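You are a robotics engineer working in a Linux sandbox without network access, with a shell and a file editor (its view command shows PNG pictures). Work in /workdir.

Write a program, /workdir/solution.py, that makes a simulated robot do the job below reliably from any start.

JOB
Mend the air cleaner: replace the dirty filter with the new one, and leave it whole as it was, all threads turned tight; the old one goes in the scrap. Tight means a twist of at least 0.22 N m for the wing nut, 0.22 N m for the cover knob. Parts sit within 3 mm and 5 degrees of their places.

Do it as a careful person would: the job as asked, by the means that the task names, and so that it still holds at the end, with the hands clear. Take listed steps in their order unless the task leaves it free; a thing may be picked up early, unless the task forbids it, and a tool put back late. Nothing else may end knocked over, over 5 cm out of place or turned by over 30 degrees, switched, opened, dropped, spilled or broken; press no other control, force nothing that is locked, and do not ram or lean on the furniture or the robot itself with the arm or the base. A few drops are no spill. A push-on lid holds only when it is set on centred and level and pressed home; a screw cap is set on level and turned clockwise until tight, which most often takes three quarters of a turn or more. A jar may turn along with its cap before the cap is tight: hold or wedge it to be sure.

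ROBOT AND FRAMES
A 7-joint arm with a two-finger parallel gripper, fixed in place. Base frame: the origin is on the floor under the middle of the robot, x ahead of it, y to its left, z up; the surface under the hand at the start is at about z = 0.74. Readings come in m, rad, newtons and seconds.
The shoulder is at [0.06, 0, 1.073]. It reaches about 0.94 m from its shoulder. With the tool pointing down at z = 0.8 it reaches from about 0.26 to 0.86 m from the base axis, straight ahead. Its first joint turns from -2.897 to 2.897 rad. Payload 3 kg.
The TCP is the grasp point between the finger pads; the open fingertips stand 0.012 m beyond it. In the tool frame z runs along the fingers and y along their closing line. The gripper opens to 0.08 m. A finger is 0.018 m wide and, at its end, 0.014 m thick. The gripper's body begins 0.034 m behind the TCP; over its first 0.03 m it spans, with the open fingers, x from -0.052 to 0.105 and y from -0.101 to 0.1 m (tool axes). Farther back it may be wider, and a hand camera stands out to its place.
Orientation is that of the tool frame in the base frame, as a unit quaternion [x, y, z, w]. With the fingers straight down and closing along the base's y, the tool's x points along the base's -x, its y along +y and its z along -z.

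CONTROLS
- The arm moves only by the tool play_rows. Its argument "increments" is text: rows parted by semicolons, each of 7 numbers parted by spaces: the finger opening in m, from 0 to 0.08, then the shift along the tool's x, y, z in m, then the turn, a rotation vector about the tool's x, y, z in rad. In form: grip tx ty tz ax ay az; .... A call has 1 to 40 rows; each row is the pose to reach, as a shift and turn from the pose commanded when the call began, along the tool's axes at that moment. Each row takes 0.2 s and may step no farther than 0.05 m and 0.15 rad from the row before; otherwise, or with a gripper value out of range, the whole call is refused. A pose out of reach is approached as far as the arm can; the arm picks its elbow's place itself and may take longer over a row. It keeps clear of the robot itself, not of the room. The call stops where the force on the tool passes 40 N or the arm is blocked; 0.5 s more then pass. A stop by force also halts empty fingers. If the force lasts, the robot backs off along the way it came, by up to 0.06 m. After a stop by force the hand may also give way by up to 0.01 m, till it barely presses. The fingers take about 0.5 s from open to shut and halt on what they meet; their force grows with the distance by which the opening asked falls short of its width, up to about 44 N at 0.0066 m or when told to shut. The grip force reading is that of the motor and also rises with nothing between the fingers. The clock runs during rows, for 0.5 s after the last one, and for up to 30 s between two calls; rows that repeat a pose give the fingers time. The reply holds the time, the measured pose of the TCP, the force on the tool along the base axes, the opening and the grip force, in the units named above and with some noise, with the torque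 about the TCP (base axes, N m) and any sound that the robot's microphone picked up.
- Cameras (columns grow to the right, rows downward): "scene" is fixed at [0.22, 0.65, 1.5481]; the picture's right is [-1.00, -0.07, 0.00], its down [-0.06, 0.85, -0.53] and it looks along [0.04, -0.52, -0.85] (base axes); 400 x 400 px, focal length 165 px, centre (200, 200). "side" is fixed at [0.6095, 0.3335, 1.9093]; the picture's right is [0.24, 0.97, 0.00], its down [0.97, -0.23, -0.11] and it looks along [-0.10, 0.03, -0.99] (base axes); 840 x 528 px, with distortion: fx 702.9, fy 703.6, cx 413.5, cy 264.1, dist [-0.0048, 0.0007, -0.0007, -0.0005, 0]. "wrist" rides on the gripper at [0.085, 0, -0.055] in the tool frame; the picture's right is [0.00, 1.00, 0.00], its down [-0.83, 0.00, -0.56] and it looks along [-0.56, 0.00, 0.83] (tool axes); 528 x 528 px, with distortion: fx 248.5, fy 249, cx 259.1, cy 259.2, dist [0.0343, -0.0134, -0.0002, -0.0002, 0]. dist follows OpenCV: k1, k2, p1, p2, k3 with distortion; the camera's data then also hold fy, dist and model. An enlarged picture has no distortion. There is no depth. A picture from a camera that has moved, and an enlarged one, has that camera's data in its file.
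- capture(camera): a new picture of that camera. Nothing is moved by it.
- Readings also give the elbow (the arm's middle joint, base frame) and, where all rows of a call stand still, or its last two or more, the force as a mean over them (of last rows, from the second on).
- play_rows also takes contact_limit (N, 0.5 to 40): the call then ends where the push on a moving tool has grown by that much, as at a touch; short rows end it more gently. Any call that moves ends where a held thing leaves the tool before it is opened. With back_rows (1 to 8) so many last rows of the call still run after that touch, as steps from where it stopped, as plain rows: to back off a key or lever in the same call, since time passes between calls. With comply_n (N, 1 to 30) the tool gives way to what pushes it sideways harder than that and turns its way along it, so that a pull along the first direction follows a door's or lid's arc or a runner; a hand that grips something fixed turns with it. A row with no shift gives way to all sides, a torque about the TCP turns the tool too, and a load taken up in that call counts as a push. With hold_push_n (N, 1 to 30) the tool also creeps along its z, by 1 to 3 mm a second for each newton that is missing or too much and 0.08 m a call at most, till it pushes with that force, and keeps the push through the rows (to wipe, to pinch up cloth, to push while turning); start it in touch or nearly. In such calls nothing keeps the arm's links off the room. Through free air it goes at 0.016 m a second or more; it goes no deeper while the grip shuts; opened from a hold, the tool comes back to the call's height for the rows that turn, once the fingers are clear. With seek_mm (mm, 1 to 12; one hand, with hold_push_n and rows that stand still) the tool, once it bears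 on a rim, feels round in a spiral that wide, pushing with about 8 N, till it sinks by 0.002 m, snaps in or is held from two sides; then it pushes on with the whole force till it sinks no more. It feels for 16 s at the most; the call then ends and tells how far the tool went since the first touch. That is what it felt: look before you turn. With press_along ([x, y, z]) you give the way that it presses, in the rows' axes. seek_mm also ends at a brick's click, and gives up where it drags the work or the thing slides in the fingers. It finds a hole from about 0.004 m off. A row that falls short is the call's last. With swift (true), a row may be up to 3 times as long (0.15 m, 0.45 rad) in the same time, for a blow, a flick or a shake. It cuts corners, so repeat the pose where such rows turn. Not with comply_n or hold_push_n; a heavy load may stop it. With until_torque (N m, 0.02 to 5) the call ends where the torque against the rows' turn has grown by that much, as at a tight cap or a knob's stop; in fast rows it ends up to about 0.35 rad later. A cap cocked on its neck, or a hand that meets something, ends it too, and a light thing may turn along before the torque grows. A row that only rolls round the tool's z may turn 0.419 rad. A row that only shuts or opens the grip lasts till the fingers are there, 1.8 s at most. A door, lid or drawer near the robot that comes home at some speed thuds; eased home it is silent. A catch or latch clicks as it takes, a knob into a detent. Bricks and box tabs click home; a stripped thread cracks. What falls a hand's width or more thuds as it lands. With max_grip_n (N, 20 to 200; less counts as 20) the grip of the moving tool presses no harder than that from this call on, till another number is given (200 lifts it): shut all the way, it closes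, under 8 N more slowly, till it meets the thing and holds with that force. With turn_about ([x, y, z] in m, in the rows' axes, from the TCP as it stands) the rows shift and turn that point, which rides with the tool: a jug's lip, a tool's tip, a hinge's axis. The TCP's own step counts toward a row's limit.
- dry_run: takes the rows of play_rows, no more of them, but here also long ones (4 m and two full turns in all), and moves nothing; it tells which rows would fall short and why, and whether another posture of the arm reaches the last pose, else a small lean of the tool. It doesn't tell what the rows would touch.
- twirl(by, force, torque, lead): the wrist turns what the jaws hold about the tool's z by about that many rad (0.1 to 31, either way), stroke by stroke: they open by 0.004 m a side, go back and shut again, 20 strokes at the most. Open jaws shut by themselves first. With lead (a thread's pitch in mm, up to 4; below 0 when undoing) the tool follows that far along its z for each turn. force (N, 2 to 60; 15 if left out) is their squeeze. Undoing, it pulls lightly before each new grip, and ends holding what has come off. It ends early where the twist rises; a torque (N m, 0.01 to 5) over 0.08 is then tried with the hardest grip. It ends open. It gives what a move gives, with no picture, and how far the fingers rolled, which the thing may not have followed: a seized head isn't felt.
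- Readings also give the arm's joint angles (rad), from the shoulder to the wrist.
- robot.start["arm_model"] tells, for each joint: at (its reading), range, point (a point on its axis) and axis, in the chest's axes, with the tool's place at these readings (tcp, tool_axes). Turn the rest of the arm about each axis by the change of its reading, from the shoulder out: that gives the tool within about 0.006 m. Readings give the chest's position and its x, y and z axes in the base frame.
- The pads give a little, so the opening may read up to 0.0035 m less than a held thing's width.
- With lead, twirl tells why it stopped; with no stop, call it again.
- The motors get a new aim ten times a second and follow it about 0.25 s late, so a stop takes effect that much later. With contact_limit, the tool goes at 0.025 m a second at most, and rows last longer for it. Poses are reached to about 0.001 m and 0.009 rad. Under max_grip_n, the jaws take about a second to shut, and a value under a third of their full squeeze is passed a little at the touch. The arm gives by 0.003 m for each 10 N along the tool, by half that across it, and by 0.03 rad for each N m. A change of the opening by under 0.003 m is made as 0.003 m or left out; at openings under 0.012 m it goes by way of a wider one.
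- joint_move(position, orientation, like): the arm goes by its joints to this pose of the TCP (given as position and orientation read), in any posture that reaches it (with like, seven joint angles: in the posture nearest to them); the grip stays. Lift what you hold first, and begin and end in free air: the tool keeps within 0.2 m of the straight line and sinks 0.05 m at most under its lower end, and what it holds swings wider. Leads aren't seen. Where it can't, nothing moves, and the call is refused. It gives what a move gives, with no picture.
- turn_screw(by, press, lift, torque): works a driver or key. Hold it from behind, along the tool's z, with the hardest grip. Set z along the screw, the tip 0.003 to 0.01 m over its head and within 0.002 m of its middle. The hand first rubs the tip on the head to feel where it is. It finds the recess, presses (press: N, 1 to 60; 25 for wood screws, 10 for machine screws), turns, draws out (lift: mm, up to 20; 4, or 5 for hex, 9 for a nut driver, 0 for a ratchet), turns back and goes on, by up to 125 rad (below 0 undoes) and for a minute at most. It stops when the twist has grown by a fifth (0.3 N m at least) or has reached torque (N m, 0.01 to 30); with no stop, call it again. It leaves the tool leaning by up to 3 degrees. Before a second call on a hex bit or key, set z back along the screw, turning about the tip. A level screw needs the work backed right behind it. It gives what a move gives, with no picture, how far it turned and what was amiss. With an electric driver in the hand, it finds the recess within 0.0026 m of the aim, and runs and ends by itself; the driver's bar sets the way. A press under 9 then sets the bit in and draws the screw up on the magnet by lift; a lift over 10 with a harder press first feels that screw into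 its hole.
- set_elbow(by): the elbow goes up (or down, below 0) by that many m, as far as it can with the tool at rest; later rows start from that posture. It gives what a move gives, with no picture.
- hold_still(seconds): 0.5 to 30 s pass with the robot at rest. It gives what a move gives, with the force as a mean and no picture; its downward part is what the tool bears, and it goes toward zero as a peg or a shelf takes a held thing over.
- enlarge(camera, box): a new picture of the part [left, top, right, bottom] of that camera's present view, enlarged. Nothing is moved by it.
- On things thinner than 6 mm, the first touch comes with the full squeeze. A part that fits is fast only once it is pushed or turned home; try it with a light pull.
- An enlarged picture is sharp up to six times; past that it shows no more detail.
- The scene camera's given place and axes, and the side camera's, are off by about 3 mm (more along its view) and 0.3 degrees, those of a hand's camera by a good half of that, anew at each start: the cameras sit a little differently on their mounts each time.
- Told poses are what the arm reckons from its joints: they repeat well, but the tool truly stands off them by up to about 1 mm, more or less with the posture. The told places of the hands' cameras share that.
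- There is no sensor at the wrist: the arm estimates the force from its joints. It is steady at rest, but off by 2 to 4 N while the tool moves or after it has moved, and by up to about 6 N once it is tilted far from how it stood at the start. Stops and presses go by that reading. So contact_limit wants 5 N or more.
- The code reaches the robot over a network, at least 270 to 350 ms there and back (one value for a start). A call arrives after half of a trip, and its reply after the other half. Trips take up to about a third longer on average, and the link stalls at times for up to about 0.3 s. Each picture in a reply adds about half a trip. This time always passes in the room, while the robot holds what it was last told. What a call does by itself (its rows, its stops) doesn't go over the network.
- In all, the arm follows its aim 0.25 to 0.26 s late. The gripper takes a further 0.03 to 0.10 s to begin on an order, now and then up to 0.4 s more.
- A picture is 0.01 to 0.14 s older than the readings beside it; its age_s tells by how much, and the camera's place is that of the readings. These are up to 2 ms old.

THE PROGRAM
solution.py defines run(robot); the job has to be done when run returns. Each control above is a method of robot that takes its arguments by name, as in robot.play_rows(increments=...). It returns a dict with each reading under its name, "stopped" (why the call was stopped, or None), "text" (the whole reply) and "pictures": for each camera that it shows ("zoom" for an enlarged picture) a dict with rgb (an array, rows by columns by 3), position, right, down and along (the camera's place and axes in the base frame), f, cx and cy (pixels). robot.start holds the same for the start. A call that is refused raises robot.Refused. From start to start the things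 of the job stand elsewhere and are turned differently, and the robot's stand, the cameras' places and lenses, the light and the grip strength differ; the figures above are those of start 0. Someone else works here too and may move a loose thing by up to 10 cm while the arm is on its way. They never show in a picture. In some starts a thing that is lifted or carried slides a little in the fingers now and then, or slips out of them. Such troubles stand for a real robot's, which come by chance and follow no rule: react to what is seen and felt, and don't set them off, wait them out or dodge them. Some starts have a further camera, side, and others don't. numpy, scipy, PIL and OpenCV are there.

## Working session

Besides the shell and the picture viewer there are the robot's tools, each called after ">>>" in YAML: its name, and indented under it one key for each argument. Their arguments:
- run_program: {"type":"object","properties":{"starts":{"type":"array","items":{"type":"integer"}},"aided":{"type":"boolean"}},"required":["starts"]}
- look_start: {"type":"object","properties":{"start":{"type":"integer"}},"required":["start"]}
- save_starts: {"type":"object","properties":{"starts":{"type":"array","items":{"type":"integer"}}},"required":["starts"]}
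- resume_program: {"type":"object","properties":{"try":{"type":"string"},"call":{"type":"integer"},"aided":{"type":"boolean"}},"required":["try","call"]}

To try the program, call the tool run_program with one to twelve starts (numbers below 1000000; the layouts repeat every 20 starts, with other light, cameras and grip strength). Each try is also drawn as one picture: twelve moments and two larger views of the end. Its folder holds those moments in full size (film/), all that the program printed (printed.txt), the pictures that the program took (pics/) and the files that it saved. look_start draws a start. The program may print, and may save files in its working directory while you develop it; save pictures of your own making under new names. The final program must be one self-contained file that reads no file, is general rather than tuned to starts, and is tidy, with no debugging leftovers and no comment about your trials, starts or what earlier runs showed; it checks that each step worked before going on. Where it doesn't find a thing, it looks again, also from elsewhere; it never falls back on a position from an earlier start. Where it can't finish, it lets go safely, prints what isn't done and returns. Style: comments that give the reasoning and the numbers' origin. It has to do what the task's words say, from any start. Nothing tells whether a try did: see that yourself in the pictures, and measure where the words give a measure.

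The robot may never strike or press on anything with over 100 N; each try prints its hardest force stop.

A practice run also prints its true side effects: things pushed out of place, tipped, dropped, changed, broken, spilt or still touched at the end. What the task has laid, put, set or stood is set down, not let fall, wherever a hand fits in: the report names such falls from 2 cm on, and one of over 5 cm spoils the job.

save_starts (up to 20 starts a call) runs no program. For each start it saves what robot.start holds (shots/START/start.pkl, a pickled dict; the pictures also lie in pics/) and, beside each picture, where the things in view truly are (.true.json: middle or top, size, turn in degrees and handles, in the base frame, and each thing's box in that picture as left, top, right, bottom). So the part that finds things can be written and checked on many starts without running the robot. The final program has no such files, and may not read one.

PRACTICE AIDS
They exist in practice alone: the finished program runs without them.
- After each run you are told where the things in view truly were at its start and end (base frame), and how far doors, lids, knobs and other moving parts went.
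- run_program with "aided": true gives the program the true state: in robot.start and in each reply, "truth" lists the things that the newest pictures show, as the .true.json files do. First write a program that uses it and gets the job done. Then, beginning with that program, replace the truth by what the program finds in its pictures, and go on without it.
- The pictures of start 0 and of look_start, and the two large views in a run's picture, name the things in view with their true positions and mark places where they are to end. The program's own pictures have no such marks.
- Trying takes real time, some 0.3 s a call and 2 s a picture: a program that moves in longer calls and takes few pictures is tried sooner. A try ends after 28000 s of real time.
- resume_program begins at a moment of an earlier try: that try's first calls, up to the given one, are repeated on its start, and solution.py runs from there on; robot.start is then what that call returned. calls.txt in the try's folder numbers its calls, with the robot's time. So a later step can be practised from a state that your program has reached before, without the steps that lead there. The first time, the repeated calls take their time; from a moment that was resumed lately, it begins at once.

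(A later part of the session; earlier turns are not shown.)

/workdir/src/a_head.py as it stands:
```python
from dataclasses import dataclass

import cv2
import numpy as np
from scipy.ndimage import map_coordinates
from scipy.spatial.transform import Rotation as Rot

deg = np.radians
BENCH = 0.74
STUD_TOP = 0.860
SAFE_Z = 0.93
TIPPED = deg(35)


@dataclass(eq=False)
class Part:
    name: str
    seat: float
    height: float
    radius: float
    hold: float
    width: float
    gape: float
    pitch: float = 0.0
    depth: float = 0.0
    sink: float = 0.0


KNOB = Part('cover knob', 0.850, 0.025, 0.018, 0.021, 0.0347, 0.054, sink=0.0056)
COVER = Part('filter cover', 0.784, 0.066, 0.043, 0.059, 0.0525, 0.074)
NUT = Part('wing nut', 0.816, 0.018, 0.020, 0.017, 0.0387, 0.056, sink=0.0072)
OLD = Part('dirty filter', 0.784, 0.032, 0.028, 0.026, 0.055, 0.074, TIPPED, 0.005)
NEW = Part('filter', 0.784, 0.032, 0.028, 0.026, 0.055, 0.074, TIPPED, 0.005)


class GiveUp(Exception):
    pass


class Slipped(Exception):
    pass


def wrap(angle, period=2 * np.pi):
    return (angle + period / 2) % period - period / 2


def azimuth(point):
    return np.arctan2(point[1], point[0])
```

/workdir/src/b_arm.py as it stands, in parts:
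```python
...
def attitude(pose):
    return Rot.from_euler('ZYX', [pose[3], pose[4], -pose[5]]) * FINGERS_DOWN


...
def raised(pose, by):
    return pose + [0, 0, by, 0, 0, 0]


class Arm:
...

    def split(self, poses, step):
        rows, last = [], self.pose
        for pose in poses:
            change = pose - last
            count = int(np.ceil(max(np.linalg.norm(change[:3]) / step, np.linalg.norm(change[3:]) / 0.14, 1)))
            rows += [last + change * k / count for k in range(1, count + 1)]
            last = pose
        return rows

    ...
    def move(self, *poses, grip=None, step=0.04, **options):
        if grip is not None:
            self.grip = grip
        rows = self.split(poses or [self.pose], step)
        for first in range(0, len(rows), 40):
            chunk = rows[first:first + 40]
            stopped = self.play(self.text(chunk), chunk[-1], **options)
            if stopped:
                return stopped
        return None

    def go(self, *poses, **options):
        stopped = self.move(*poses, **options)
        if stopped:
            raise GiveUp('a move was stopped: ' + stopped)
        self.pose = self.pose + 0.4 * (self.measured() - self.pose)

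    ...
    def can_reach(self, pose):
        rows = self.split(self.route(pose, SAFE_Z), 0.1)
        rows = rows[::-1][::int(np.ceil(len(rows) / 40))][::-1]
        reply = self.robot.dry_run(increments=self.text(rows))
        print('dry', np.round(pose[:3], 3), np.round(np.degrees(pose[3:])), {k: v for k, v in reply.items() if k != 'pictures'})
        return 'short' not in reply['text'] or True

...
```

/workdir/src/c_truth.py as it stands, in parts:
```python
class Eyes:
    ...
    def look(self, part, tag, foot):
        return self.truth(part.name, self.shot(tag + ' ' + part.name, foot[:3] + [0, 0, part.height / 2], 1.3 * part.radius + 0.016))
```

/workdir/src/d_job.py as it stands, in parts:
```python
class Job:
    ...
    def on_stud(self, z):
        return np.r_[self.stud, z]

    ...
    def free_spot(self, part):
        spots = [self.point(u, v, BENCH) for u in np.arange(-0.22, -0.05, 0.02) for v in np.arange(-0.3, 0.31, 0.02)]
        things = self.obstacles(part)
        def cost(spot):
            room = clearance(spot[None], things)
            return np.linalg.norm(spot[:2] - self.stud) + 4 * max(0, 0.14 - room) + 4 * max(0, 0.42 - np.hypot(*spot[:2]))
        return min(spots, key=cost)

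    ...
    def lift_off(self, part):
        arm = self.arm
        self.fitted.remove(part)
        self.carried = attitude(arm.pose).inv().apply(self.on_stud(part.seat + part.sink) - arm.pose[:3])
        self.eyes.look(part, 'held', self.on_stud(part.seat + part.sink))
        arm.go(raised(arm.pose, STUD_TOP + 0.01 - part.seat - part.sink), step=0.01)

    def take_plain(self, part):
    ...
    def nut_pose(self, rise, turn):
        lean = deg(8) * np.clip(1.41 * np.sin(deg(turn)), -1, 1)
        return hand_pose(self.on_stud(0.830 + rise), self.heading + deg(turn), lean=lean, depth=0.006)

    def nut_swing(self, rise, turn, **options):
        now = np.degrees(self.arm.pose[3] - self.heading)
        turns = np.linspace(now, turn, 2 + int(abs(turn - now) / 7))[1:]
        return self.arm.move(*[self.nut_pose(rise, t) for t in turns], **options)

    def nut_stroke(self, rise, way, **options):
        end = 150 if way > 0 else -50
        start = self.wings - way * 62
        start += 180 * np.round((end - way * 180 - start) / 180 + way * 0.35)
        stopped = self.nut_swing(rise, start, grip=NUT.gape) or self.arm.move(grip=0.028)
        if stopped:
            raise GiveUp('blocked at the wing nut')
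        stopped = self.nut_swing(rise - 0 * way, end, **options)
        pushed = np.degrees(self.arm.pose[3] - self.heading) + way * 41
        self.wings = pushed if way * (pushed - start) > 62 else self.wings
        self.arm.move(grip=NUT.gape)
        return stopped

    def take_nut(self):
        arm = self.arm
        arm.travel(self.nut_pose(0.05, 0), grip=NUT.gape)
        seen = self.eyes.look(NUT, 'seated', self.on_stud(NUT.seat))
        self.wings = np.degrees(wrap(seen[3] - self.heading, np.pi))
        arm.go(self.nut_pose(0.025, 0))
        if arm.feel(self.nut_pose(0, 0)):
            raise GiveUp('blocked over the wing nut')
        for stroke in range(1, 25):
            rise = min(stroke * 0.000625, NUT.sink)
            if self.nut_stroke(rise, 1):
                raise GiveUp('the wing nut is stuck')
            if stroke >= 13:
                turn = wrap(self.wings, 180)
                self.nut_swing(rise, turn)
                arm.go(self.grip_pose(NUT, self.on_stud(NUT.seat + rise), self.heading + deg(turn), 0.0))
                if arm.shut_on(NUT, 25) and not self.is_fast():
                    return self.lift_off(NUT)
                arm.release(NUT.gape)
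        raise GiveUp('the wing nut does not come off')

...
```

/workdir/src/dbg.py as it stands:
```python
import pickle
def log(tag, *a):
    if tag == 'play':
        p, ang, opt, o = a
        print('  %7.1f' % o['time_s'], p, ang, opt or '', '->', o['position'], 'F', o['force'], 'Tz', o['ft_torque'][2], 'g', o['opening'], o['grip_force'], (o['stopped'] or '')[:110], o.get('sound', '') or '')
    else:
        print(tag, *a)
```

```bash
cd /workdir && sed -i 's/^import pickle/import pickle\nnp.set_printoptions(suppress=True)/' src/dbg.py; cat > lg.py <<'EOF'
import sys,re
for l in open(sys.argv[1]):
    l=l.rstrip()
    l=l.replace('the force on the tool changed by as much as was asked; the commanded pose now lies on the r','CONTACT').replace('the torque grew by the amount asked; the commanded pose is now the measured one','TORQUE').replace('stopped in ','').replace("'",'').replace('contact_limit','cl').replace('until_torque','ut').replace('max_grip_n','mg')
    l=re.sub(r', size: \[[^\]]*\]','',l); l=re.sub(r' +',' ',l)
    print(l[:230])
EOF
python3 lg.py runs/020_start1/printed.txt | grep -v "^ [0-9.]* \[.*g 0.0[45][0-9]* 0\.[012]$" | head -190
```

```text
TRUTH {name: cover knob, centre: [0.513, 0.583, 0.862], yaw: -45.0, tilt: 0, foot_top_z: [0.85, 0.875]}
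 3.6 [0.3504 0.4204 1.02 ] [45. 0. 0.] -> [0.3508, 0.4205, 1.02] F [0.1, 0.0, 0.2] Tz 0.3 g 0.08 0.1
TRUTH {name: filter, centre: [0.301, 0.604, 0.756], yaw: -130.0, tilt: 0, foot_top_z: [0.74, 0.772]}
 6.7 [0.513 0.583 0.92 ] [45. 0. 0.] -> [0.5127, 0.5832, 0.9197] F [-0.2, 0.8, -0.4] Tz 0.15 g 0.08 0.2
TRUTH {name: cover knob, centre: [0.513, 0.583, 0.862], yaw: -45.0, tilt: 0, foot_top_z: [0.85, 0.875]}
 13.1 [0.513 0.583 0.92 ] [225. 0. 0.] -> [0.513, 0.5832, 0.9202] F [0.1, 0.3, -0.3] Tz 0.07 g 0.08 0.1
TRUTH {name: cover knob, centre: [0.513, 0.583, 0.862], yaw: -45.0, tilt: 0, foot_top_z: [0.85, 0.875]}
 25.3 [0.513 0.583 0.871] [-31.3 0. 0. ] {mg: 200} -> [0.5134, 0.5829, 0.8708] F [-1.0, -0.2, -0.2] Tz 0.35 g 0.0344 35.0
 28.8 [0.513 0.583 0.871] [208.7 0. 0. ] -> [0.5122, 0.583, 0.8716] F [-2.2, -0.3, 2.7] Tz 0.17 g 0.0344 35.1
 30.2 [0.513 0.583 0.876] [208.7 0. 0. ] {cl: 5} -> [0.5122, 0.583, 0.8716] F [0.2, 1.8, 0.7] Tz 0.12 g 0.0344 35.0 row 2: CONTACTo
 31.3 [0.513 0.583 0.871] [208.7 0. 0. ] -> [0.5122, 0.583, 0.8716] F [-1.7, 0.5, 0.6] Tz 0.16 g 0.0344 34.3
 37.5 [0.513 0.583 0.8716] [-31.3 0. -0. ] {mg: 30} -> [0.513, 0.5832, 0.8715] F [0.3, 0.6, 0.2] Tz 0.18 g 0.035 27.8
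 41.0 [0.513 0.583 0.8716] [208.7 0. -0. ] -> [0.5125, 0.5831, 0.8722] F [-2.7, 0.8, 1.9] Tz 0.02 g 0.035 27.9
 42.5 [0.513 0.583 0.8766] [208.7 0. -0. ] {cl: 5} -> [0.5125, 0.5831, 0.8722] F [-0.4, 1.7, -0.4] Tz -0.01 g 0.035 27.4 row 2: CONTACTo
 43.6 [0.513 0.583 0.8716] [208.7 0. -0. ] -> [0.5125, 0.5831, 0.8722] F [-2.5, 1.1, -0.4] Tz 0.13 g 0.035 28.1
 49.7 [0.513 0.5829 0.8722] [-31.3 0.1 0.1] {mg: 30} -> [0.5133, 0.583, 0.8731] F [-0.3, 1.3, 1.3] Tz 0.29 g 0.035 27.8
 53.2 [0.513 0.5829 0.8722] [2.087e+02 1.000e-01 1.000e-01] -> [0.5124, 0.583, 0.8735] F [-1.8, -1.6, 4.1] Tz 0.11 g 0.035 28.1
 54.7 [0.513 0.5829 0.8772] [2.087e+02 1.000e-01 1.000e-01] {cl: 5} -> [0.5124, 0.583, 0.8735] F [-0.3, 0.1, 0.2] Tz 0.1 g 0.035 27.6 row 2: CONTACTo
 55.8 [0.513 0.5829 0.8722] [2.087e+02 1.000e-01 1.000e-01] -> [0.5124, 0.583, 0.8735] F [-2.7, -0.9, 2.3] Tz 0.02 g 0.035 27.3
 61.9 [0.513 0.583 0.8731] [-31.3 -0. 0.1] {mg: 30} -> [0.5131, 0.583, 0.8731] F [0.7, 2.0, 0.1] Tz 0.21 g 0.0347 27.3
 65.4 [0.513 0.583 0.8731] [ 2.087e+02 -0.000e+00 1.000e-01] -> [0.5122, 0.5833, 0.8739] F [-2.4, 0.4, 2.5] Tz 0.3 g 0.0347 27.7
 66.8 [0.513 0.583 0.8781] [ 2.087e+02 -0.000e+00 1.000e-01] {cl: 5} -> [0.5122, 0.5833, 0.8739] F [-0.4, 1.3, 0.4] Tz 0.3 g 0.0347 27.9 row 2: CONTACTo
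 68.0 [0.513 0.583 0.8731] [ 2.087e+02 -0.000e+00 1.000e-01] -> [0.5122, 0.5833, 0.8739] F [-2.6, 0.1, 2.4] Tz 0.29 g 0.0347 28.0
 74.3 [0.5131 0.583 0.8739] [-31.3 -0. -0.1] {mg: 30} -> [0.5134, 0.5829, 0.8741] F [0.5, 0.6, -0.8] Tz 0.23 g 0.035 27.8
 77.7 [0.5131 0.583 0.8739] [ 2.087e+02 -0.000e+00 -1.000e-01] -> [0.5123, 0.583, 0.8748] F [-2.8, -2.1, 3.4] Tz 0.21 g 0.035 27.6
 79.1 [0.5131 0.583 0.8789] [ 2.087e+02 -0.000e+00 -1.000e-01] {cl: 5} -> [0.5123, 0.5831, 0.8748] F [-2.1, -0.3, 0.0] Tz 0.05 g 0.035 28.0 row 2: CONTACTo
 80.2 [0.5131 0.583 0.8739] [ 2.087e+02 -0.000e+00 -1.000e-01] -> [0.5123, 0.5831, 0.8748] F [-3.8, -1.6, 2.0] Tz 0.04 g 0.035 27.9
 86.3 [0.513 0.583 0.8743] [-31.3 0.1 -0. ] {mg: 30} -> [0.5133, 0.5832, 0.8742] F [1.1, -0.8, 0.8] Tz 0.08 g 0.0347 28.2
 89.7 [0.513 0.583 0.8743] [ 2.087e+02 1.000e-01 -0.000e+00] -> [0.5125, 0.5832, 0.8747] F [-3.0, 1.2, 0.1] Tz 0.15 g 0.0347 28.1
 91.2 [0.513 0.583 0.8793] [ 2.087e+02 1.000e-01 -0.000e+00] {cl: 5} -> [0.5125, 0.5832, 0.8747] F [-1.4, 1.4, 0.2] Tz 0.19 g 0.0347 27.5 row 2: CONTACTo
 92.2 [0.513 0.583 0.8743] [ 2.087e+02 1.000e-01 -0.000e+00] -> [0.5125, 0.5832, 0.8747] F [-3.2, 0.7, 0.2] Tz 0.19 g 0.0347 28.0
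 98.4 [0.5131 0.5831 0.8751] [-31.3 -0.1 -0.1] {mg: 30} -> [0.5131, 0.5831, 0.8752] F [-0.7, 0.3, 0.5] Tz 0.1 g 0.0347 27.3
 101.8 [0.5131 0.5831 0.8751] [ 2.087e+02 -1.000e-01 -1.000e-01] -> [0.5124, 0.5831, 0.876] F [-3.2, 0.8, 2.9] Tz 0.19 g 0.0347 27.7
 103.3 [0.5131 0.5831 0.8801] [ 2.087e+02 -1.000e-01 -1.000e-01] {cl: 5} -> [0.5124, 0.5831, 0.876] F [-1.1, 1.9, -0.1] Tz 0.2 g 0.0347 27.4 row 2: CONTACTo
 104.4 [0.5131 0.5831 0.8751] [ 2.087e+02 -1.000e-01 -1.000e-01] -> [0.5124, 0.5831, 0.876] F [-3.4, 0.0, 2.4] Tz 0.19 g 0.0347 27.9
 110.4 [0.513 0.583 0.8756] [-31.4 0. 0. ] {mg: 30} -> [0.513, 0.5832, 0.8754] F [0.3, 0.9, 1.0] Tz 0.18 g 0.035 26.9
 113.8 [0.513 0.583 0.8756] [208.6 0. 0. ] -> [0.5128, 0.5833, 0.8761] F [-3.3, 0.3, 0.6] Tz 0.19 g 0.035 28.5
 115.2 [0.513 0.583 0.8806] [208.6 0. 0. ] {cl: 5} -> [0.5128, 0.5833, 0.8761] F [-1.8, 0.5, 0.0] Tz 0.16 g 0.035 27.1 row 2: CONTACTo
 116.2 [0.513 0.583 0.8756] [208.6 0. 0. ] -> [0.5128, 0.5833, 0.8761] F [-1.1, 0.9, 0.0] Tz 0.16 g 0.035 27.6
 122.4 [0.5129 0.583 0.8765] [-31.4 -0. 0. ] {mg: 30} -> [0.513, 0.5834, 0.8766] F [0.4, 0.5, -0.4] Tz 0.18 g 0.0347 27.4
 125.9 [0.5129 0.583 0.8765] [208.6 -0. 0. ] -> [0.5126, 0.5834, 0.877] F [-0.2, 1.9, 2.5] Tz 0.09 g 0.0347 27.9
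 127.3 [0.5129 0.583 0.8815] [208.6 -0. 0. ] {cl: 5} -> [0.5126, 0.5834, 0.877] F [0.4, 1.5, 0.5] Tz 0.12 g 0.0347 27.8 row 2: CONTACTo
 128.4 [0.5129 0.583 0.8765] [208.6 -0. 0. ] -> [0.5126, 0.5834, 0.877] F [0.4, 1.5, 0.3] Tz 0.13 g 0.0347 27.5
 134.6 [0.5129 0.583 0.8768] [-31.4 0.1 -0. ] {mg: 30} -> [0.5129, 0.5833, 0.8772] F [0.5, 0.8, 0.4] Tz 0.0 g 0.0347 27.2
 138.0 [0.5129 0.583 0.8768] [ 2.086e+02 1.000e-01 -0.000e+00] -> [0.5129, 0.5834, 0.8772] F [-1.3, 0.5, 1.0] Tz 0.14 g 0.0347 28.0
 139.2 [0.5129 0.583 0.8818] [ 2.086e+02 1.000e-01 -0.000e+00] {cl: 5} -> [0.5131, 0.5833, 0.8818] F [0.5, 0.6, -0.1] Tz 0.12 g 0.0347 27.8
TRUTH {name: cover knob, centre: [0.513, 0.583, 0.873], yaw: -165.0, tilt: 0, foot_top_z: [0.86, 0.886]}
 141.0 [0.5129 0.583 0.8962] [ 2.086e+02 1.000e-01 -0.000e+00] -> [0.5137, 0.5831, 0.8964] F [-0.2, 0.9, -0.9] Tz 0.14 g 0.0347 27.7
dry [0.428 0.413 0.761] [45. -0. 0.] {stopped: None, text: every row is in reach, every row is in reach: , truth: [{name: filter, centre: [0.301, 0.604, 0.756], yaw: -130.0, tilt: 0, foot_top_z: [0.74, 0.772]}, {name: filter cover
grip cover knob room 0.068
 147.1 [0.4282 0.4133 0.8162] [45. -0.1 0. ] -> [0.4283, 0.4136, 0.817] F [0.6, 0.8, -0.2] Tz 0.06 g 0.0347 27.1
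TRUTH {name: cover knob, centre: [0.428, 0.413, 0.807], yaw: 32.0, tilt: 0, foot_top_z: [0.794, 0.82]}
 148.6 [0.4282 0.4133 0.7782] [45. -0.1 0. ] -> [0.4284, 0.4132, 0.7778] F [0.5, 0.1, 0.0] Tz -0.01 g 0.0347 27.7
 150.7 [0.4282 0.4133 0.7582] [45. -0.1 0. ] {cl: 5} -> [0.4287, 0.4129, 0.7612] F [-0.3, -0.2, 1.4] Tz 0.01 g 0.0347 27.4 row 5: CONTACTo
set down cover knob True at -0.0050
TRUTH {name: cover knob, centre: [0.428, 0.413, 0.752], yaw: 32.0, tilt: 0, foot_top_z: [0.74, 0.765]}
 156.7 [0.513 0.583 0.888] [45. 0. 0.] -> [0.5133, 0.583, 0.8883] F [0.2, 0.9, 0.4] Tz 0.16 g 0.0738 0.0
TRUTH {name: filter cover, centre: [0.513, 0.583, 0.817], yaw: -45.0, tilt: 0, foot_top_z: [0.784, 0.85]}
 158.3 [0.513 0.583 0.865] [45. 0. 0.] -> [0.5132, 0.5827, 0.866] F [-0.2, -0.1, 1.0] Tz 0.16 g 0.0738 0.0
 160.4 [0.513 0.583 0.843] [45. 0. 0.] {cl: 5} -> [0.5133, 0.583, 0.843] F [0.0, -0.5, 0.5] Tz 0.13 g 0.0738 0.1
 162.0 [0.513 0.583 0.843] [45. 0. 0.] {mg: 30} -> [0.5132, 0.5829, 0.8431] F [-0.3, -0.5, 0.3] Tz 0.15 g 0.0527 28.1
TRUTH {name: filter cover, centre: [0.513, 0.583, 0.817], yaw: -45.0, tilt: 0, foot_top_z: [0.784, 0.85]}
 165.2 [0.513 0.583 0.929] [45. 0. 0.] -> [0.5128, 0.5828, 0.9282] F [-1.1, 0.6, -0.6] Tz 0.28 g 0.0527 27.9
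dry [0.527 0.286 0.799] [45. 0. 0.] {stopped: None, text: every row is in reach, every row is in reach: , truth: [{name: filter, centre: [0.301, 0.604, 0.756], yaw: -130.0, tilt: 0, foot_top_z: [0.74, 0.772]}, {name: filter cover,
grip filter cover room 0.068
 168.8 [0.5272 0.286 0.849 ] [45. 0. 0.] -> [0.5275, 0.2864, 0.8484] F [0.2, -0.7, 0.1] Tz 0.13 g 0.0527 27.9
TRUTH {name: filter cover, centre: [0.527, 0.286, 0.822], yaw: -45.0, tilt: 0, foot_top_z: [0.789, 0.855]}
 170.4 [0.5272 0.286 0.811 ] [45. 0. 0.] -> [0.5264, 0.2863, 0.8106] F [-0.2, 0.0, 0.1] Tz 0.08 g 0.0527 27.6
 172.4 [0.5272 0.286 0.791 ] [45. 0. 0.] {cl: 5} -> [0.5277, 0.2864, 0.799] F [-0.3, 0.1, -0.5] Tz 0.07 g 0.0527 28.4 row 5: CONTACTo
set down filter cover True at -0.0000
 173.6 [0.527 0.2861 0.799 ] [45. 0. 0.] -> [0.5277, 0.2864, 0.799] F [0.0, 0.4, -0.8] Tz 0.07 g 0.0735 0.1
 174.9 [0.5272 0.286 0.844 ] [45. 0. 0.] -> [0.5265, 0.2857, 0.8435] F [0.1, 0.4, -0.6] Tz 0.07 g 0.0735 0.1
TRUTH {name: filter cover, centre: [0.527, 0.286, 0.773], yaw: -45.0, tilt: 0, foot_top_z: [0.74, 0.806]}
TRUTH {name: wing nut, centre: [0.513, 0.583, 0.825], yaw: -45.0, tilt: 0, foot_top_z: [0.816, 0.834]}
 188.9 [0.5128 0.5822 0.8366] [163. 0. 8.] -> [0.5126, 0.5819, 0.837] F [-0.8, 0.1, -1.2] Tz 0.08 g 0.0279 0.0
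 191.2 [0.5132 0.5824 0.8366] [195. 0. 5.6] -> [0.513, 0.5826, 0.8367] F [-0.1, -0.2, -0.8] Tz -0.1 g 0.0257 6.6
 200.6 [0.5129 0.5822 0.8372] [-6. 0. -8.] -> [0.5129, 0.5828, 0.8373] F [0.1, 0.4, 0.9] Tz 0.28 g 0.0279 0.0
 207.2 [0.5132 0.5824 0.8372] [195. 0. 5.6] -> [0.5129, 0.5828, 0.8378] F [-0.3, 0.2, 0.6] Tz 0.18 g 0.0279 0.5
 216.8 [0.5129 0.5822 0.8378] [-6. 0. -8.] -> [0.513, 0.5825, 0.8379] F [0.2, 1.4, 0.6] Tz 0.13 g 0.0282 0.1
 223.4 [0.5132 0.5824 0.8378] [195. 0. 5.6] -> [0.5132, 0.5824, 0.8386] F [0.8, 0.6, -0.4] Tz 0.0 g 0.0279 0.4
 232.9 [0.5129 0.5822 0.8384] [-6. 0. -8.] -> [0.5131, 0.5824, 0.8389] F [0.1, -0.3, 0.8] Tz 0.03 g 0.0279 0.1
 239.6 [0.5132 0.5824 0.8385] [195. 0. 5.6] -> [0.5133, 0.5824, 0.8386] F [0.8, 0.1, -0.1] Tz 0.16 g 0.0279 0.4
 249.1 [0.5129 0.5822 0.8391] [-6. 0. -8.] -> [0.5129, 0.5821, 0.839] F [-0.4, 0.6, 0.7] Tz 0.18 g 0.0282 0.0
 255.8 [0.5132 0.5824 0.8391] [195. 0. 5.6] -> [0.5128, 0.5825, 0.8399] F [0.2, 0.4, -0.4] Tz 0.22 g 0.0282 0.8
 265.4 [0.5129 0.5822 0.8397] [-6. 0. -8.] -> [0.5128, 0.5819, 0.8398] F [-1.4, 1.3, -0.7] Tz 0.06 g 0.0285 0.0
 272.0 [0.5132 0.5824 0.8397] [195. 0. 5.6] -> [0.5132, 0.5825, 0.8402] F [-0.4, 1.2, 0.6] Tz 0.19 g 0.0279 0.1
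 281.5 [0.5129 0.5822 0.8403] [-6. 0. -8.] -> [0.5125, 0.5821, 0.8408] F [-0.4, 1.3, 1.3] Tz 0.4 g 0.0279 0.1
 288.2 [0.5132 0.5824 0.8403] [195. 0. 5.6] -> [0.513, 0.5823, 0.8412] F [-0.6, 0.7, 0.5] Tz 0.11 g 0.0282 0.4
 297.8 [0.5129 0.5822 0.8409] [-6. 0. -8.] -> [0.5126, 0.5823, 0.8412] F [-1.6, 0.4, -0.6] Tz 0.1 g 0.0279 0.1
 304.5 [0.5132 0.5824 0.841 ] [195. 0. 5.6] -> [0.5127, 0.5828, 0.8418] F [-0.2, -0.2, 1.3] Tz 0.07 g 0.0279 1.1
 314.1 [0.5129 0.5822 0.8416] [-6. 0. -8.] -> [0.5123, 0.5824, 0.8417] F [-1.4, 0.5, -0.3] Tz 0.07 g 0.0276 0.0
 320.8 [0.5132 0.5824 0.8416] [195. 0. 5.6] -> [0.5127, 0.5824, 0.8415] F [0.7, -0.3, -0.8] Tz 0.2 g 0.0279 1.0
 330.5 [0.5129 0.5822 0.8422] [-6. 0. -8.] -> [0.5129, 0.582, 0.8429] F [0.4, 1.2, 0.2] Tz 0.1 g 0.0285 0.0
 337.1 [0.5132 0.5824 0.8422] [195. 0. 5.6] -> [0.5128, 0.5828, 0.8428] F [-0.2, -1.7, 1.5] Tz 0.2 g 0.0282 0.7
 346.7 [0.5129 0.5822 0.8428] [-6. 0. -8.] -> [0.5123, 0.5827, 0.8432] F [-1.6, 0.0, -0.1] Tz 0.03 g 0.0279 0.1
 353.3 [0.5132 0.5824 0.8428] [195. 0. 5.6] -> [0.5126, 0.5828, 0.8435] F [-0.3, 0.9, 0.0] Tz 0.15 g 0.0282 0.7
 363.1 [0.5129 0.5822 0.8431] [-6. 0. -8.] -> [0.5128, 0.5826, 0.8436] F [-0.5, 0.3, 0.4] Tz 0.13 g 0.0282 0.0
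 369.8 [0.5132 0.5824 0.8432] [195. 0. 5.6] -> [0.5127, 0.5828, 0.8436] F [0.5, -0.6, 0.6] Tz 0.09 g 0.0282 0.5
 379.3 [0.5129 0.5822 0.8431] [-6. 0. -8.] -> [0.5126, 0.5823, 0.8433] F [-0.8, 1.1, -1.1] Tz 0.11 g 0.0279 0.0
 386.0 [0.5132 0.5824 0.8432] [195. 0. 5.6] -> [0.5129, 0.583, 0.8436] F [-1.2, 1.3, -0.8] Tz 0.15 g 0.0279 0.1
 394.8 [0.513 0.5829 0.8403] [56.1 -0.1 -0. ] {mg: 25} -> [0.5128, 0.5834, 0.8408] F [-2.2, 0.3, -0.9] Tz 0.19 g 0.0387 22.3
 396.1 [0.513 0.5829 0.8453] [56.1 -0.1 -0. ] {cl: 5} -> [0.513, 0.5834, 0.8456] F [-1.1, -0.1, -0.6] Tz 0.04 g 0.0387 22.8
TRUTH {name: wing nut, centre: [0.513, 0.584, 0.838], yaw: -35.0, tilt: 0, foot_top_z: [0.828, 0.847]}
 398.5 [0.513 0.5829 0.8921] [56.1 -0.1 -0. ] -> [0.5124, 0.5835, 0.8922] F [-0.2, 0.9, -1.2] Tz -0.05 g 0.0387 23.1
dry [0.386 0.512 0.757] [45. -0. 0.] {stopped: None, text: every row is in reach, every row is in reach: , truth: [{name: filter, centre: [0.301, 0.604, 0.756], yaw: -130.0, tilt: 0, foot_top_z: [0.74, 0.772]}, {name: filter cover
grip wing nut room 0.019
 401.2 [0.3857 0.5122 0.8121] [45. -0.1 0. ] -> [0.3853, 0.5134, 0.8132] F [-0.5, -0.8, 0.1] Tz 0.11 g 0.0387 22.8
TRUTH {name: wing nut, centre: [0.386, 0.513, 0.805], yaw: -46.0, tilt: 0, foot_top_z: [0.796, 0.814]}
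 402.7 [0.3857 0.5122 0.7741] [45. -0.1 0. ] -> [0.3862, 0.5125, 0.7738] F [-0.7, 1.0, -0.3] Tz 0.27 g 0.0387 22.8
 404.8 [0.3857 0.5122 0.7541] [45. -0.1 0. ] {cl: 5} -> [0.3858, 0.5122, 0.7573] F [-0.9, 0.4, 0.4] Tz 0.18 g 0.0387 22.5 row 5: CONTACTo
set down wing nut True at -0.0048
TRUTH {name: wing nut, centre: [0.386, 0.512, 0.749], yaw: -46.0, tilt: 0, foot_top_z: [0.74, 0.758]}
 414.0 [0.5102 0.5823 0.8591] [195. 35. 0.] -> [0.5101, 0.5824, 0.8597] F [0.3, 1.5, -1.4] Tz 0.06 g 0.0738 0.0
TRUTH {name: dirty filter, centre: [0.513, 0.583, 0.8], yaw: -45.0, tilt: 0, foot_top_z: [0.784, 0.816]}
 415.6 [0.5102 0.5823 0.8361] [195. 35. 0.] -> [0.5108, 0.5826, 0.8364] F [0.4, 1.7, -1.8] Tz -0.02 g 0.0738 0.1
 417.6 [0.5102 0.5823 0.8141] [195. 35. 0.] {cl: 5} -> [0.5102, 0.582, 0.8137] F [-0.4, 0.7, 0.2] Tz 0.09 g 0.0738 0.1
 419.2 [0.5102 0.5823 0.8141] [195. 35. 0.] {mg: 30} -> [0.5102, 0.5821, 0.8138] F [-0.1, 1.3, 0.0] Tz 0.08 g 0.0552 29.1
TRUTH {name: dirty filter, centre: [0.513, 0.583, 0.8], yaw: -45.0, tilt: 0, foot_top_z: [0.784, 0.816]}
 422.4 [0.5102 0.5823 0.9001] [195. 35. 0.] -> [0.51, 0.5819, 0.9001] F [0.1, 0.4, -2.3] Tz 0.07 g 0.0552 28.4
 425.1 [0.6692 0.4239 0.8241] [180. 35. 0.] -> [0.6695, 0.4244, 0.8245] F [-0.1, 0.6, -0.8] Tz 0.04 g 0.0552 29.1
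TRUTH {name: dirty filter, centre: [0.672, 0.424, 0.81], yaw: -60.0, tilt: 0, foot_top_z: [0.794, 0.826]}
 426.9 [0.6692 0.4239 0.7861] [180. 35. 0.] -> [0.6696, 0.4235, 0.786] F [0.9, 0.5, -1.0] Tz 0.03 g 0.0552 28.4
 428.8 [0.6692 0.4239 0.7661] [180. 35. 0.] {cl: 5} -> [0.6693, 0.4251, 0.7737] F [0.2, 1.1, -0.2] Tz 0.08 g 0.0552 28.4 row 5: CONTACTo
set down dirty filter True at -0.0004
 430.1 [0.6693 0.4238 0.7737] [180. 35. 0.] -> [0.6692, 0.4236, 0.7737] F [0.1, 0.6, -0.9] Tz 0.08 g 0.0741 0.1
 431.5 [0.6692 0.4239 0.8191] [180. 35. 0.] -> [0.6689, 0.4238, 0.8184] F [0.0, 1.1, -1.7] Tz 0.07 g 0.0741 0.0
TRUTH {name: dirty filter, centre: [0.672, 0.424, 0.76], yaw: -60.0, tilt: 0, foot_top_z: [0.744, 0.776]}
dry [0.298 0.603 0.77 ] [195. 35. 0.] {stopped: None, text: every row is in reach, every row is in reach: , truth: [{name: filter, centre: [0.301, 0.604, 0.756], yaw: -130.0, tilt: 0, foot_top_z: [0.74, 0.772]}, {name: filter cove
grip filter room 0.053
 436.7 [0.2982 0.6033 0.8151] [195. 35. 0.] -> [0.2977, 0.6031, 0.8148] F [0.7, 0.8, -0.7] Tz 0.12 g 0.0741 0.2
TRUTH {name: filter, centre: [0.301, 0.604, 0.756], yaw: -130.0, tilt: 0, foot_top_z: [0.74, 0.772]}
 438.2 [0.2982 0.6033 0.7921] [195. 35. 0.] -> [0.2982, 0.6032, 0.7922] F [1.7, 1.6, -0.1] Tz -0.1 g 0.0741 0.1
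 440.3 [0.2982 0.6033 0.7701] [195. 35. -0.] {cl: 5} -> [0.2983, 0.6031, 0.77] F [0.2, 1.3, -1.1] Tz -0.02 g 0.0741 0.1
 442.0 [0.2982 0.6033 0.7701] [195. 35. -0.] {mg: 30} -> [0.2984, 0.603, 0.77] F [0.1, 1.2, -0.9] Tz -0.01 g 0.0549 28.6
 445.0 [0.5102 0.5823 0.8981] [195. 35. 0.] -> [0.5104, 0.5832, 0.8974] F [-0.8, 0.8, -1.7] Tz 0.02 g 0.0549 28.9
TRUTH {name: filter, centre: [0.513, 0.584, 0.884], yaw: -130.0, tilt: 0, foot_top_z: [0.868, 0.901]}
in hand filter [ 0.3 -0.2 -0.7] tilt 0.0
 446.6 [0.5104 0.5821 0.8934] [195. 35. 0.] -> [0.5106, 0.5825, 0.8936] F [0.0, 0.7, -1.7] Tz 0.21 g 0.0549 28.5
 452.1 [0.5104 0.5821 0.8094] [195. 35. 0.] {cl: 5} -> [0.5106, 0.5817, 0.8139] F [-0.9, 1.4, -0.5] Tz -0.02 g 0.0549 28.5 row 22: CONTACT
down filter over home by 0.0005
 453.4 [0.5104 0.5821 0.8139] [195. 35. -0.] -> [0.5106, 0.5818, 0.8139] F [-0.8, 1.4, -0.6] Tz -0.03 g 0.0741 0.0
 454.6 [0.5104 0.5821 0.8589] [195. 35. -0.] -> [0.5094, 0.583, 0.8592] F [-0.4, 0.2, -1.1] Tz 0.02 g 0.0741 0.1
TRUTH {name: filter, centre: [0.513, 0.583, 0.8], yaw: -130.0, tilt: 0, foot_top_z: [0.784, 0.816]}
dry [0.386 0.512 0.757] [44. 0. 0.] {stopped: None, text: every row is in reach, every row is in reach: , truth: [{name: filter, centre: [0.513, 0.583, 0.8], yaw: -130.0, tilt: 0, foot_top_z: [0.784, 0.816]}, {name: filter cover, 
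grip wing nut room 0.026
TRUTH {name: wing nut, centre: [0.386, 0.512, 0.749], yaw: -46.0, tilt: 0, foot_top_z: [0.74, 0.758]}
 466.9 [0.386 0.512 0.757] [44. 0. 0.] {mg: 30} -> [0.3861, 0.5121, 0.757] F [-0.2, 0.3, -0.1] Tz 0.12 g 0.0387 27.0
 469.9 [0.513 0.583 0.885] [90. 0. 0.] -> [0.5131, 0.5831, 0.884] F [0.3, 0.1, 0.3] Tz 0.08 g 0.0387 27.9
TRUTH {name: wing nut, centre: [0.513, 0.583, 0.877], yaw: -1.0, tilt: 0, foot_top_z: [0.867, 0.886]}
in hand wing nut [ 0.1 0. -0. ] tilt 0.0
 471.5 [0.513 0.5831 0.881 ] [90. 0. 0.] -> [0.513, 0.5834, 0.881] F [1.0, 0.7, 0.5] Tz 0.16 g 0.0387 27.6
 475.0 [0.513 0.5831 0.8362] [90. 0. 0.] {cl: 5} -> [0.5128, 0.5831, 0.8404] F [-0.4, 0.9, -0.3] Tz 0.21 g 0.0387 27.6 row 12: CONTACT
down wing nut over home by 0.0002
 476.1 [0.513 0.5832 0.8394] [90. -0. 0.] -> [0.5128, 0.5831, 0.8404] F [-0.5, 0.3, 1.7] Tz 0.23 g 0.0387 27.2
 477.9 [0.513 0.5832 0.8394] [10. -0. 0.] -> [0.5124, 0.5834, 0.8401] F [-3.3, -1.3, 4.1] Tz 0.15 g 0.0387 27.3
 479.4 [0.513 0.5832 0.8444] [10. -0. 0.] {cl: 5} -> [0.5124, 0.5834, 0.8401] F [-1.3, -0.4, 1.1] Tz 0.11 g 0.0387 28.0 row 2: CONTACTo
 480.5 [0.513 0.5832 0.8394] [10. -0. 0.] -> [0.5124, 0.5834, 0.8401] F [-3.2, -0.9, 1.9] Tz 0.09 g 0.0387 28.0
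 486.2 [0.5125 0.5832 0.8426] [72. 0. 5.1] -> [0.5127, 0.5831, 0.8428] F [0.5, 1.3, 0.2] Tz 0.04 g 0.0279 0.0
 489.5 [0.5129 0.5822 0.8425] [-5. 0. -8.] {ut: 0.5} -> [0.5132, 0.5822, 0.8428] F [-1.4, 1.8, 0.3] Tz 0.09 g 0.0282 0.3
 499.2 [0.5132 0.5825 0.8419] [196. 0. 5.5] -> [0.5134, 0.5822, 0.842] F [-0.4, 1.3, -0.9] Tz 0.16 g 0.0282 0.1
 505.8 [0.5129 0.5822 0.8419] [-5. 0. -8.] {ut: 0.5} -> [0.5126, 0.5821, 0.8421] F [-0.1, 1.6, 0.5] Tz 0.18 g 0.0282 0.3
 515.4 [0.5132 0.5825 0.8413] [196. 0. 5.5] -> [0.5132, 0.5825, 0.8412] F [-0.1, 0.1, -0.4] Tz 0.15 g 0.0285 0.0
 522.1 [0.5129 0.5822 0.8413] [-5. 0. -8.] {ut: 0.5} -> [0.5128, 0.5816, 0.8417] F [-1.0, 1.2, 0.2] Tz 0.23 g 0.0279 0.2
 531.9 [0.5132 0.5825 0.8407] [196. 0. 5.5] -> [0.5132, 0.5822, 0.8403] F [1.6, 1.4, 0.1] Tz 0.07 g 0.0279 0.0
 538.5 [0.5129 0.5822 0.8406] [-5. 0. -8.] {ut: 0.5} -> [0.5133, 0.5823, 0.8409] F [-0.5, 2.2, 0.0] Tz 0.15 g 0.0282 0.2
 548.1 [0.5132 0.5825 0.84 ] [196. 0. 5.5] -> [0.5135, 0.5826, 0.8405] F [0.9, 0.3, 0.4] Tz 0.12 g 0.0282 0.0
 554.8 [0.5129 0.5822 0.84 ] [-5. 0. -8.] {ut: 0.5} -> [0.5132, 0.5823, 0.8404] F [-0.8, 1.9, -0.4] Tz 0.23 g 0.0279 0.3
 564.4 [0.5132 0.5825 0.8394] [196. 0. 5.5] -> [0.513, 0.5821, 0.8398] F [-0.4, 0.0, -0.3] Tz 0.22 g 0.0276 0.1
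 571.1 [0.5129 0.5822 0.8394] [-5. 0. -8.] {ut: 0.5} -> [0.5129, 0.5823, 0.8396] F [-1.4, 0.8, 0.0] Tz 0.12 g 0.0279 0.1
 580.7 [0.5132 0.5825 0.8388] [196. 0. 5.5] -> [0.5132, 0.5823, 0.8389] F [0.7, 0.6, -0.6] Tz 0.19 g 0.0279 0.2
 587.4 [0.5129 0.5822 0.8388] [-5. 0. -8.] {ut: 0.5} -> [0.5131, 0.5821, 0.8388] F [-2.4, 1.3, -0.7] Tz 0.1 g 0.0282 0.5
 597.0 [0.5132 0.5825 0.8382] [196. 0. 5.5] -> [0.5131, 0.5817, 0.8384] F [0.2, 1.2, 0.1] Tz 0.13 g 0.0279 0.1
 603.6 [0.5129 0.5822 0.8381] [-5. 0. -8.] {ut: 0.5} -> [0.513, 0.5817, 0.8385] F [-2.2, 1.9, -0.4] Tz 0.25 g 0.0279 0.3
 613.2 [0.5132 0.5825 0.8375] [196. 0. 5.5] -> [0.5132, 0.5822, 0.8377] F [-0.2, 1.4, 0.2] Tz 0.19 g 0.0279 0.1
 619.9 [0.5129 0.5822 0.8375] [-5. 0. -8.] {ut: 0.5} -> [0.513, 0.582, 0.8376] F [-1.1, 1.5, -0.3] Tz 0.18 g 0.0279 0.3
 629.5 [0.5132 0.5825 0.8369] [196. 0. 5.5] -> [0.5138, 0.5822, 0.8372] F [-0.8, 0.3, 1.4] Tz 0.06 g 0.0282 0.0
 636.5 [0.5129 0.5822 0.8369] [-5. 0. -8.] {ut: 0.5} -> [0.5133, 0.5825, 0.8373] F [-1.6, 1.7, 0.9] Tz 0.15 g 0.0282 0.0
 646.4 [0.5132 0.5825 0.8363] [196. 0. 5.5] -> [0.5129, 0.582, 0.8364] F [-0.3, 0.9, -1.2] Tz -0.03 g 0.0282 0.0
 655.8 [0.5129 0.5822 0.8363] [-5. 0. -8.] {ut: 0.5} -> [0.5132, 0.582, 0.8366] F [1.3, 1.8, 0.0] Tz 0.17 g 0.0285 0.2
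 665.3 [0.5132 0.5825 0.836 ] [196. 0. 5.5] -> [0.513, 0.582, 0.8367] F [-0.4, 0.1, 1.3] Tz 0.17 g 0.0285 0.0
 672.0 [0.5129 0.5822 0.8359] [-5. 0. -8.] {ut: 0.5} -> [0.5128, 0.5821, 0.8367] F [-2.1, 0.3, -0.5] Tz 0.14 g 0.0282 0.6
 681.7 [0.5132 0.5825 0.836 ] [196. 0. 5.5] -> [0.5136, 0.5822, 0.8361] F [-0.5, 0.1, 0.1] Tz 0.17 g 0.0282 0.0
 685.8 [0.5129 0.5822 0.8359] [-5. 0. -8.] {ut: 0.5} -> [0.5123, 0.583, 0.8364] F [-0.3, 0.7, -0.3] Tz 0.32 g 0.0257 8.4 row 15: TORQUE
 688.5 [0.5123 0.583 0.8364] [98.8 0.4 7.7] -> [0.5124, 0.583, 0.8365] F [-0.6, 1.0, -0.5] Tz 0.12 g 0.0279 0.2
 691.4 [0.5123 0.583 0.8364] [98.8 0.4 7.7] -> [0.5123, 0.583, 0.8365] F [-0.8, 0.7, -0.4] Tz 0.13 g 0.0279 0.0
 693.2 [0.5122 0.583 0.8359] [91.8 0. 8. ] -> [0.5125, 0.5828, 0.8365] F [-0.3, 0.4, -0.2] Tz 0.77 g 0.0276 14.4
twist [0. 0.65]
 694.5 [0.5122 0.5831 0.836 ] [84.8 0. 7.2] -> [0.5125, 0.5829, 0.8365] F [0.5, 0.4, -0.9] Tz 1.03 g 0.0276 13.6
twist [0. 0.65 0.91]
TRUTH {name: wing nut, centre: [0.513, 0.583, 0.825], yaw: -42.0, tilt: 0, foot_top_z: [0.816, 0.834]}
```

```bash
cd /workdir && python3 - <<'EOF'
import re
p='src/b_arm.py'; s=open(p).read()
s=s.replace("def split(self, poses, step):","def split(self, poses, step, turn=0.145):").replace("np.linalg.norm(change[3:]) / 0.14, 1)","np.linalg.norm(change[3:]) / turn, 1)")
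s=s.replace("rows = self.split(poses or [self.pose], step)","rows = self.split(poses or [self.pose], step, 0.4 if options.get('swift') else 0.145)")
s=s.replace("""        print('dry', np.round(pose[:3], 3), np.round(np.degrees(pose[3:])), {k: v for k, v in reply.items() if k != 'pictures'})
        return 'short' not in reply['text'] or True""","""        log('dry', np.round(pose[:3], 3), np.round(np.degrees(pose[3:])), reply['text'])
        return reply['text'].startswith('every row is in reach')""")
open(p,'w').write(s)
p='src/d_job.py'; s=open(p).read()
s=s.replace("""        turns = np.linspace(now, turn, 2 + int(abs(turn - now) / 7))[1:]
""","""        turns = np.linspace(now, turn, 2 + int(abs(turn - now) / (16 if options.get('swift') else 8)))
""")
s=s.replace("""        stopped = self.nut_swing(rise, start, grip=NUT.gape) or self.arm.move(grip=0.028)
        if stopped:
            raise GiveUp('blocked at the wing nut')
        stopped = self.nut_swing(rise - 0 * way, end, **options)
""","""        if self.nut_swing(rise, start, grip=NUT.gape, swift=True):
            raise GiveUp('blocked at the wing nut')
        stopped = self.nut_swing(rise, end, grip=0.028, **options)
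""")
s=s.replace("""else self.wings
        self.arm.move(grip=NUT.gape)
""","""else self.wings
""")
s=s.replace("""        return self.arm.move(*[self.nut_pose(rise, t) for t in turns], **options)""","""        return self.arm.move(self.arm.pose, *[self.nut_pose(rise, t) for t in turns[1:]], **options)""")
s=s.replace("self.nut_swing(rise, turn)\n","self.nut_swing(rise, turn, grip=NUT.gape)\n")
s=s.replace("                arm.move(grip=0.028)\n","")
s=s.replace("np.arange(-0.22, -0.05, 0.02) for v in np.arange(-0.3, 0.31, 0.02)","np.arange(-0.23, -0.02, 0.02) for v in np.arange(-0.34, 0.35, 0.02)").replace("+ 4 * max(0, 0.14 - room) + 4 *","+ 8 * max(0, 0.13 - room) + 8 *")
s=s.replace("""        self.fitted.remove(part)
        self.carried = attitude(arm.pose).inv().apply(self.on_stud(part.seat + part.sink) - arm.pose[:3])
        self.eyes.look(part, 'held', self.on_stud(part.seat + part.sink))
        arm.go(raised(arm.pose, STUD_TOP + 0.01 - part.seat - part.sink), step=0.01)""","""        self.fitted.remove(part)
        self.carried = np.array([0, 0, part.depth]) - attitude(arm.pose).inv().apply([0, 0, part.hold])
        foot = arm.pose[:3] + attitude(arm.pose).apply(self.carried)
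        self.eyes.look(part, 'held', foot)
        arm.go(raised(arm.pose, STUD_TOP + 0.01 - foot[2]), step=0.01)""")
open(p,'w').write(s)
EOF
cat src/a_head.py src/dbg.py src/b_arm.py src/c_truth.py src/d_job.py > solution.py && python3 -c "import solution"
```

```text
(no output)
```

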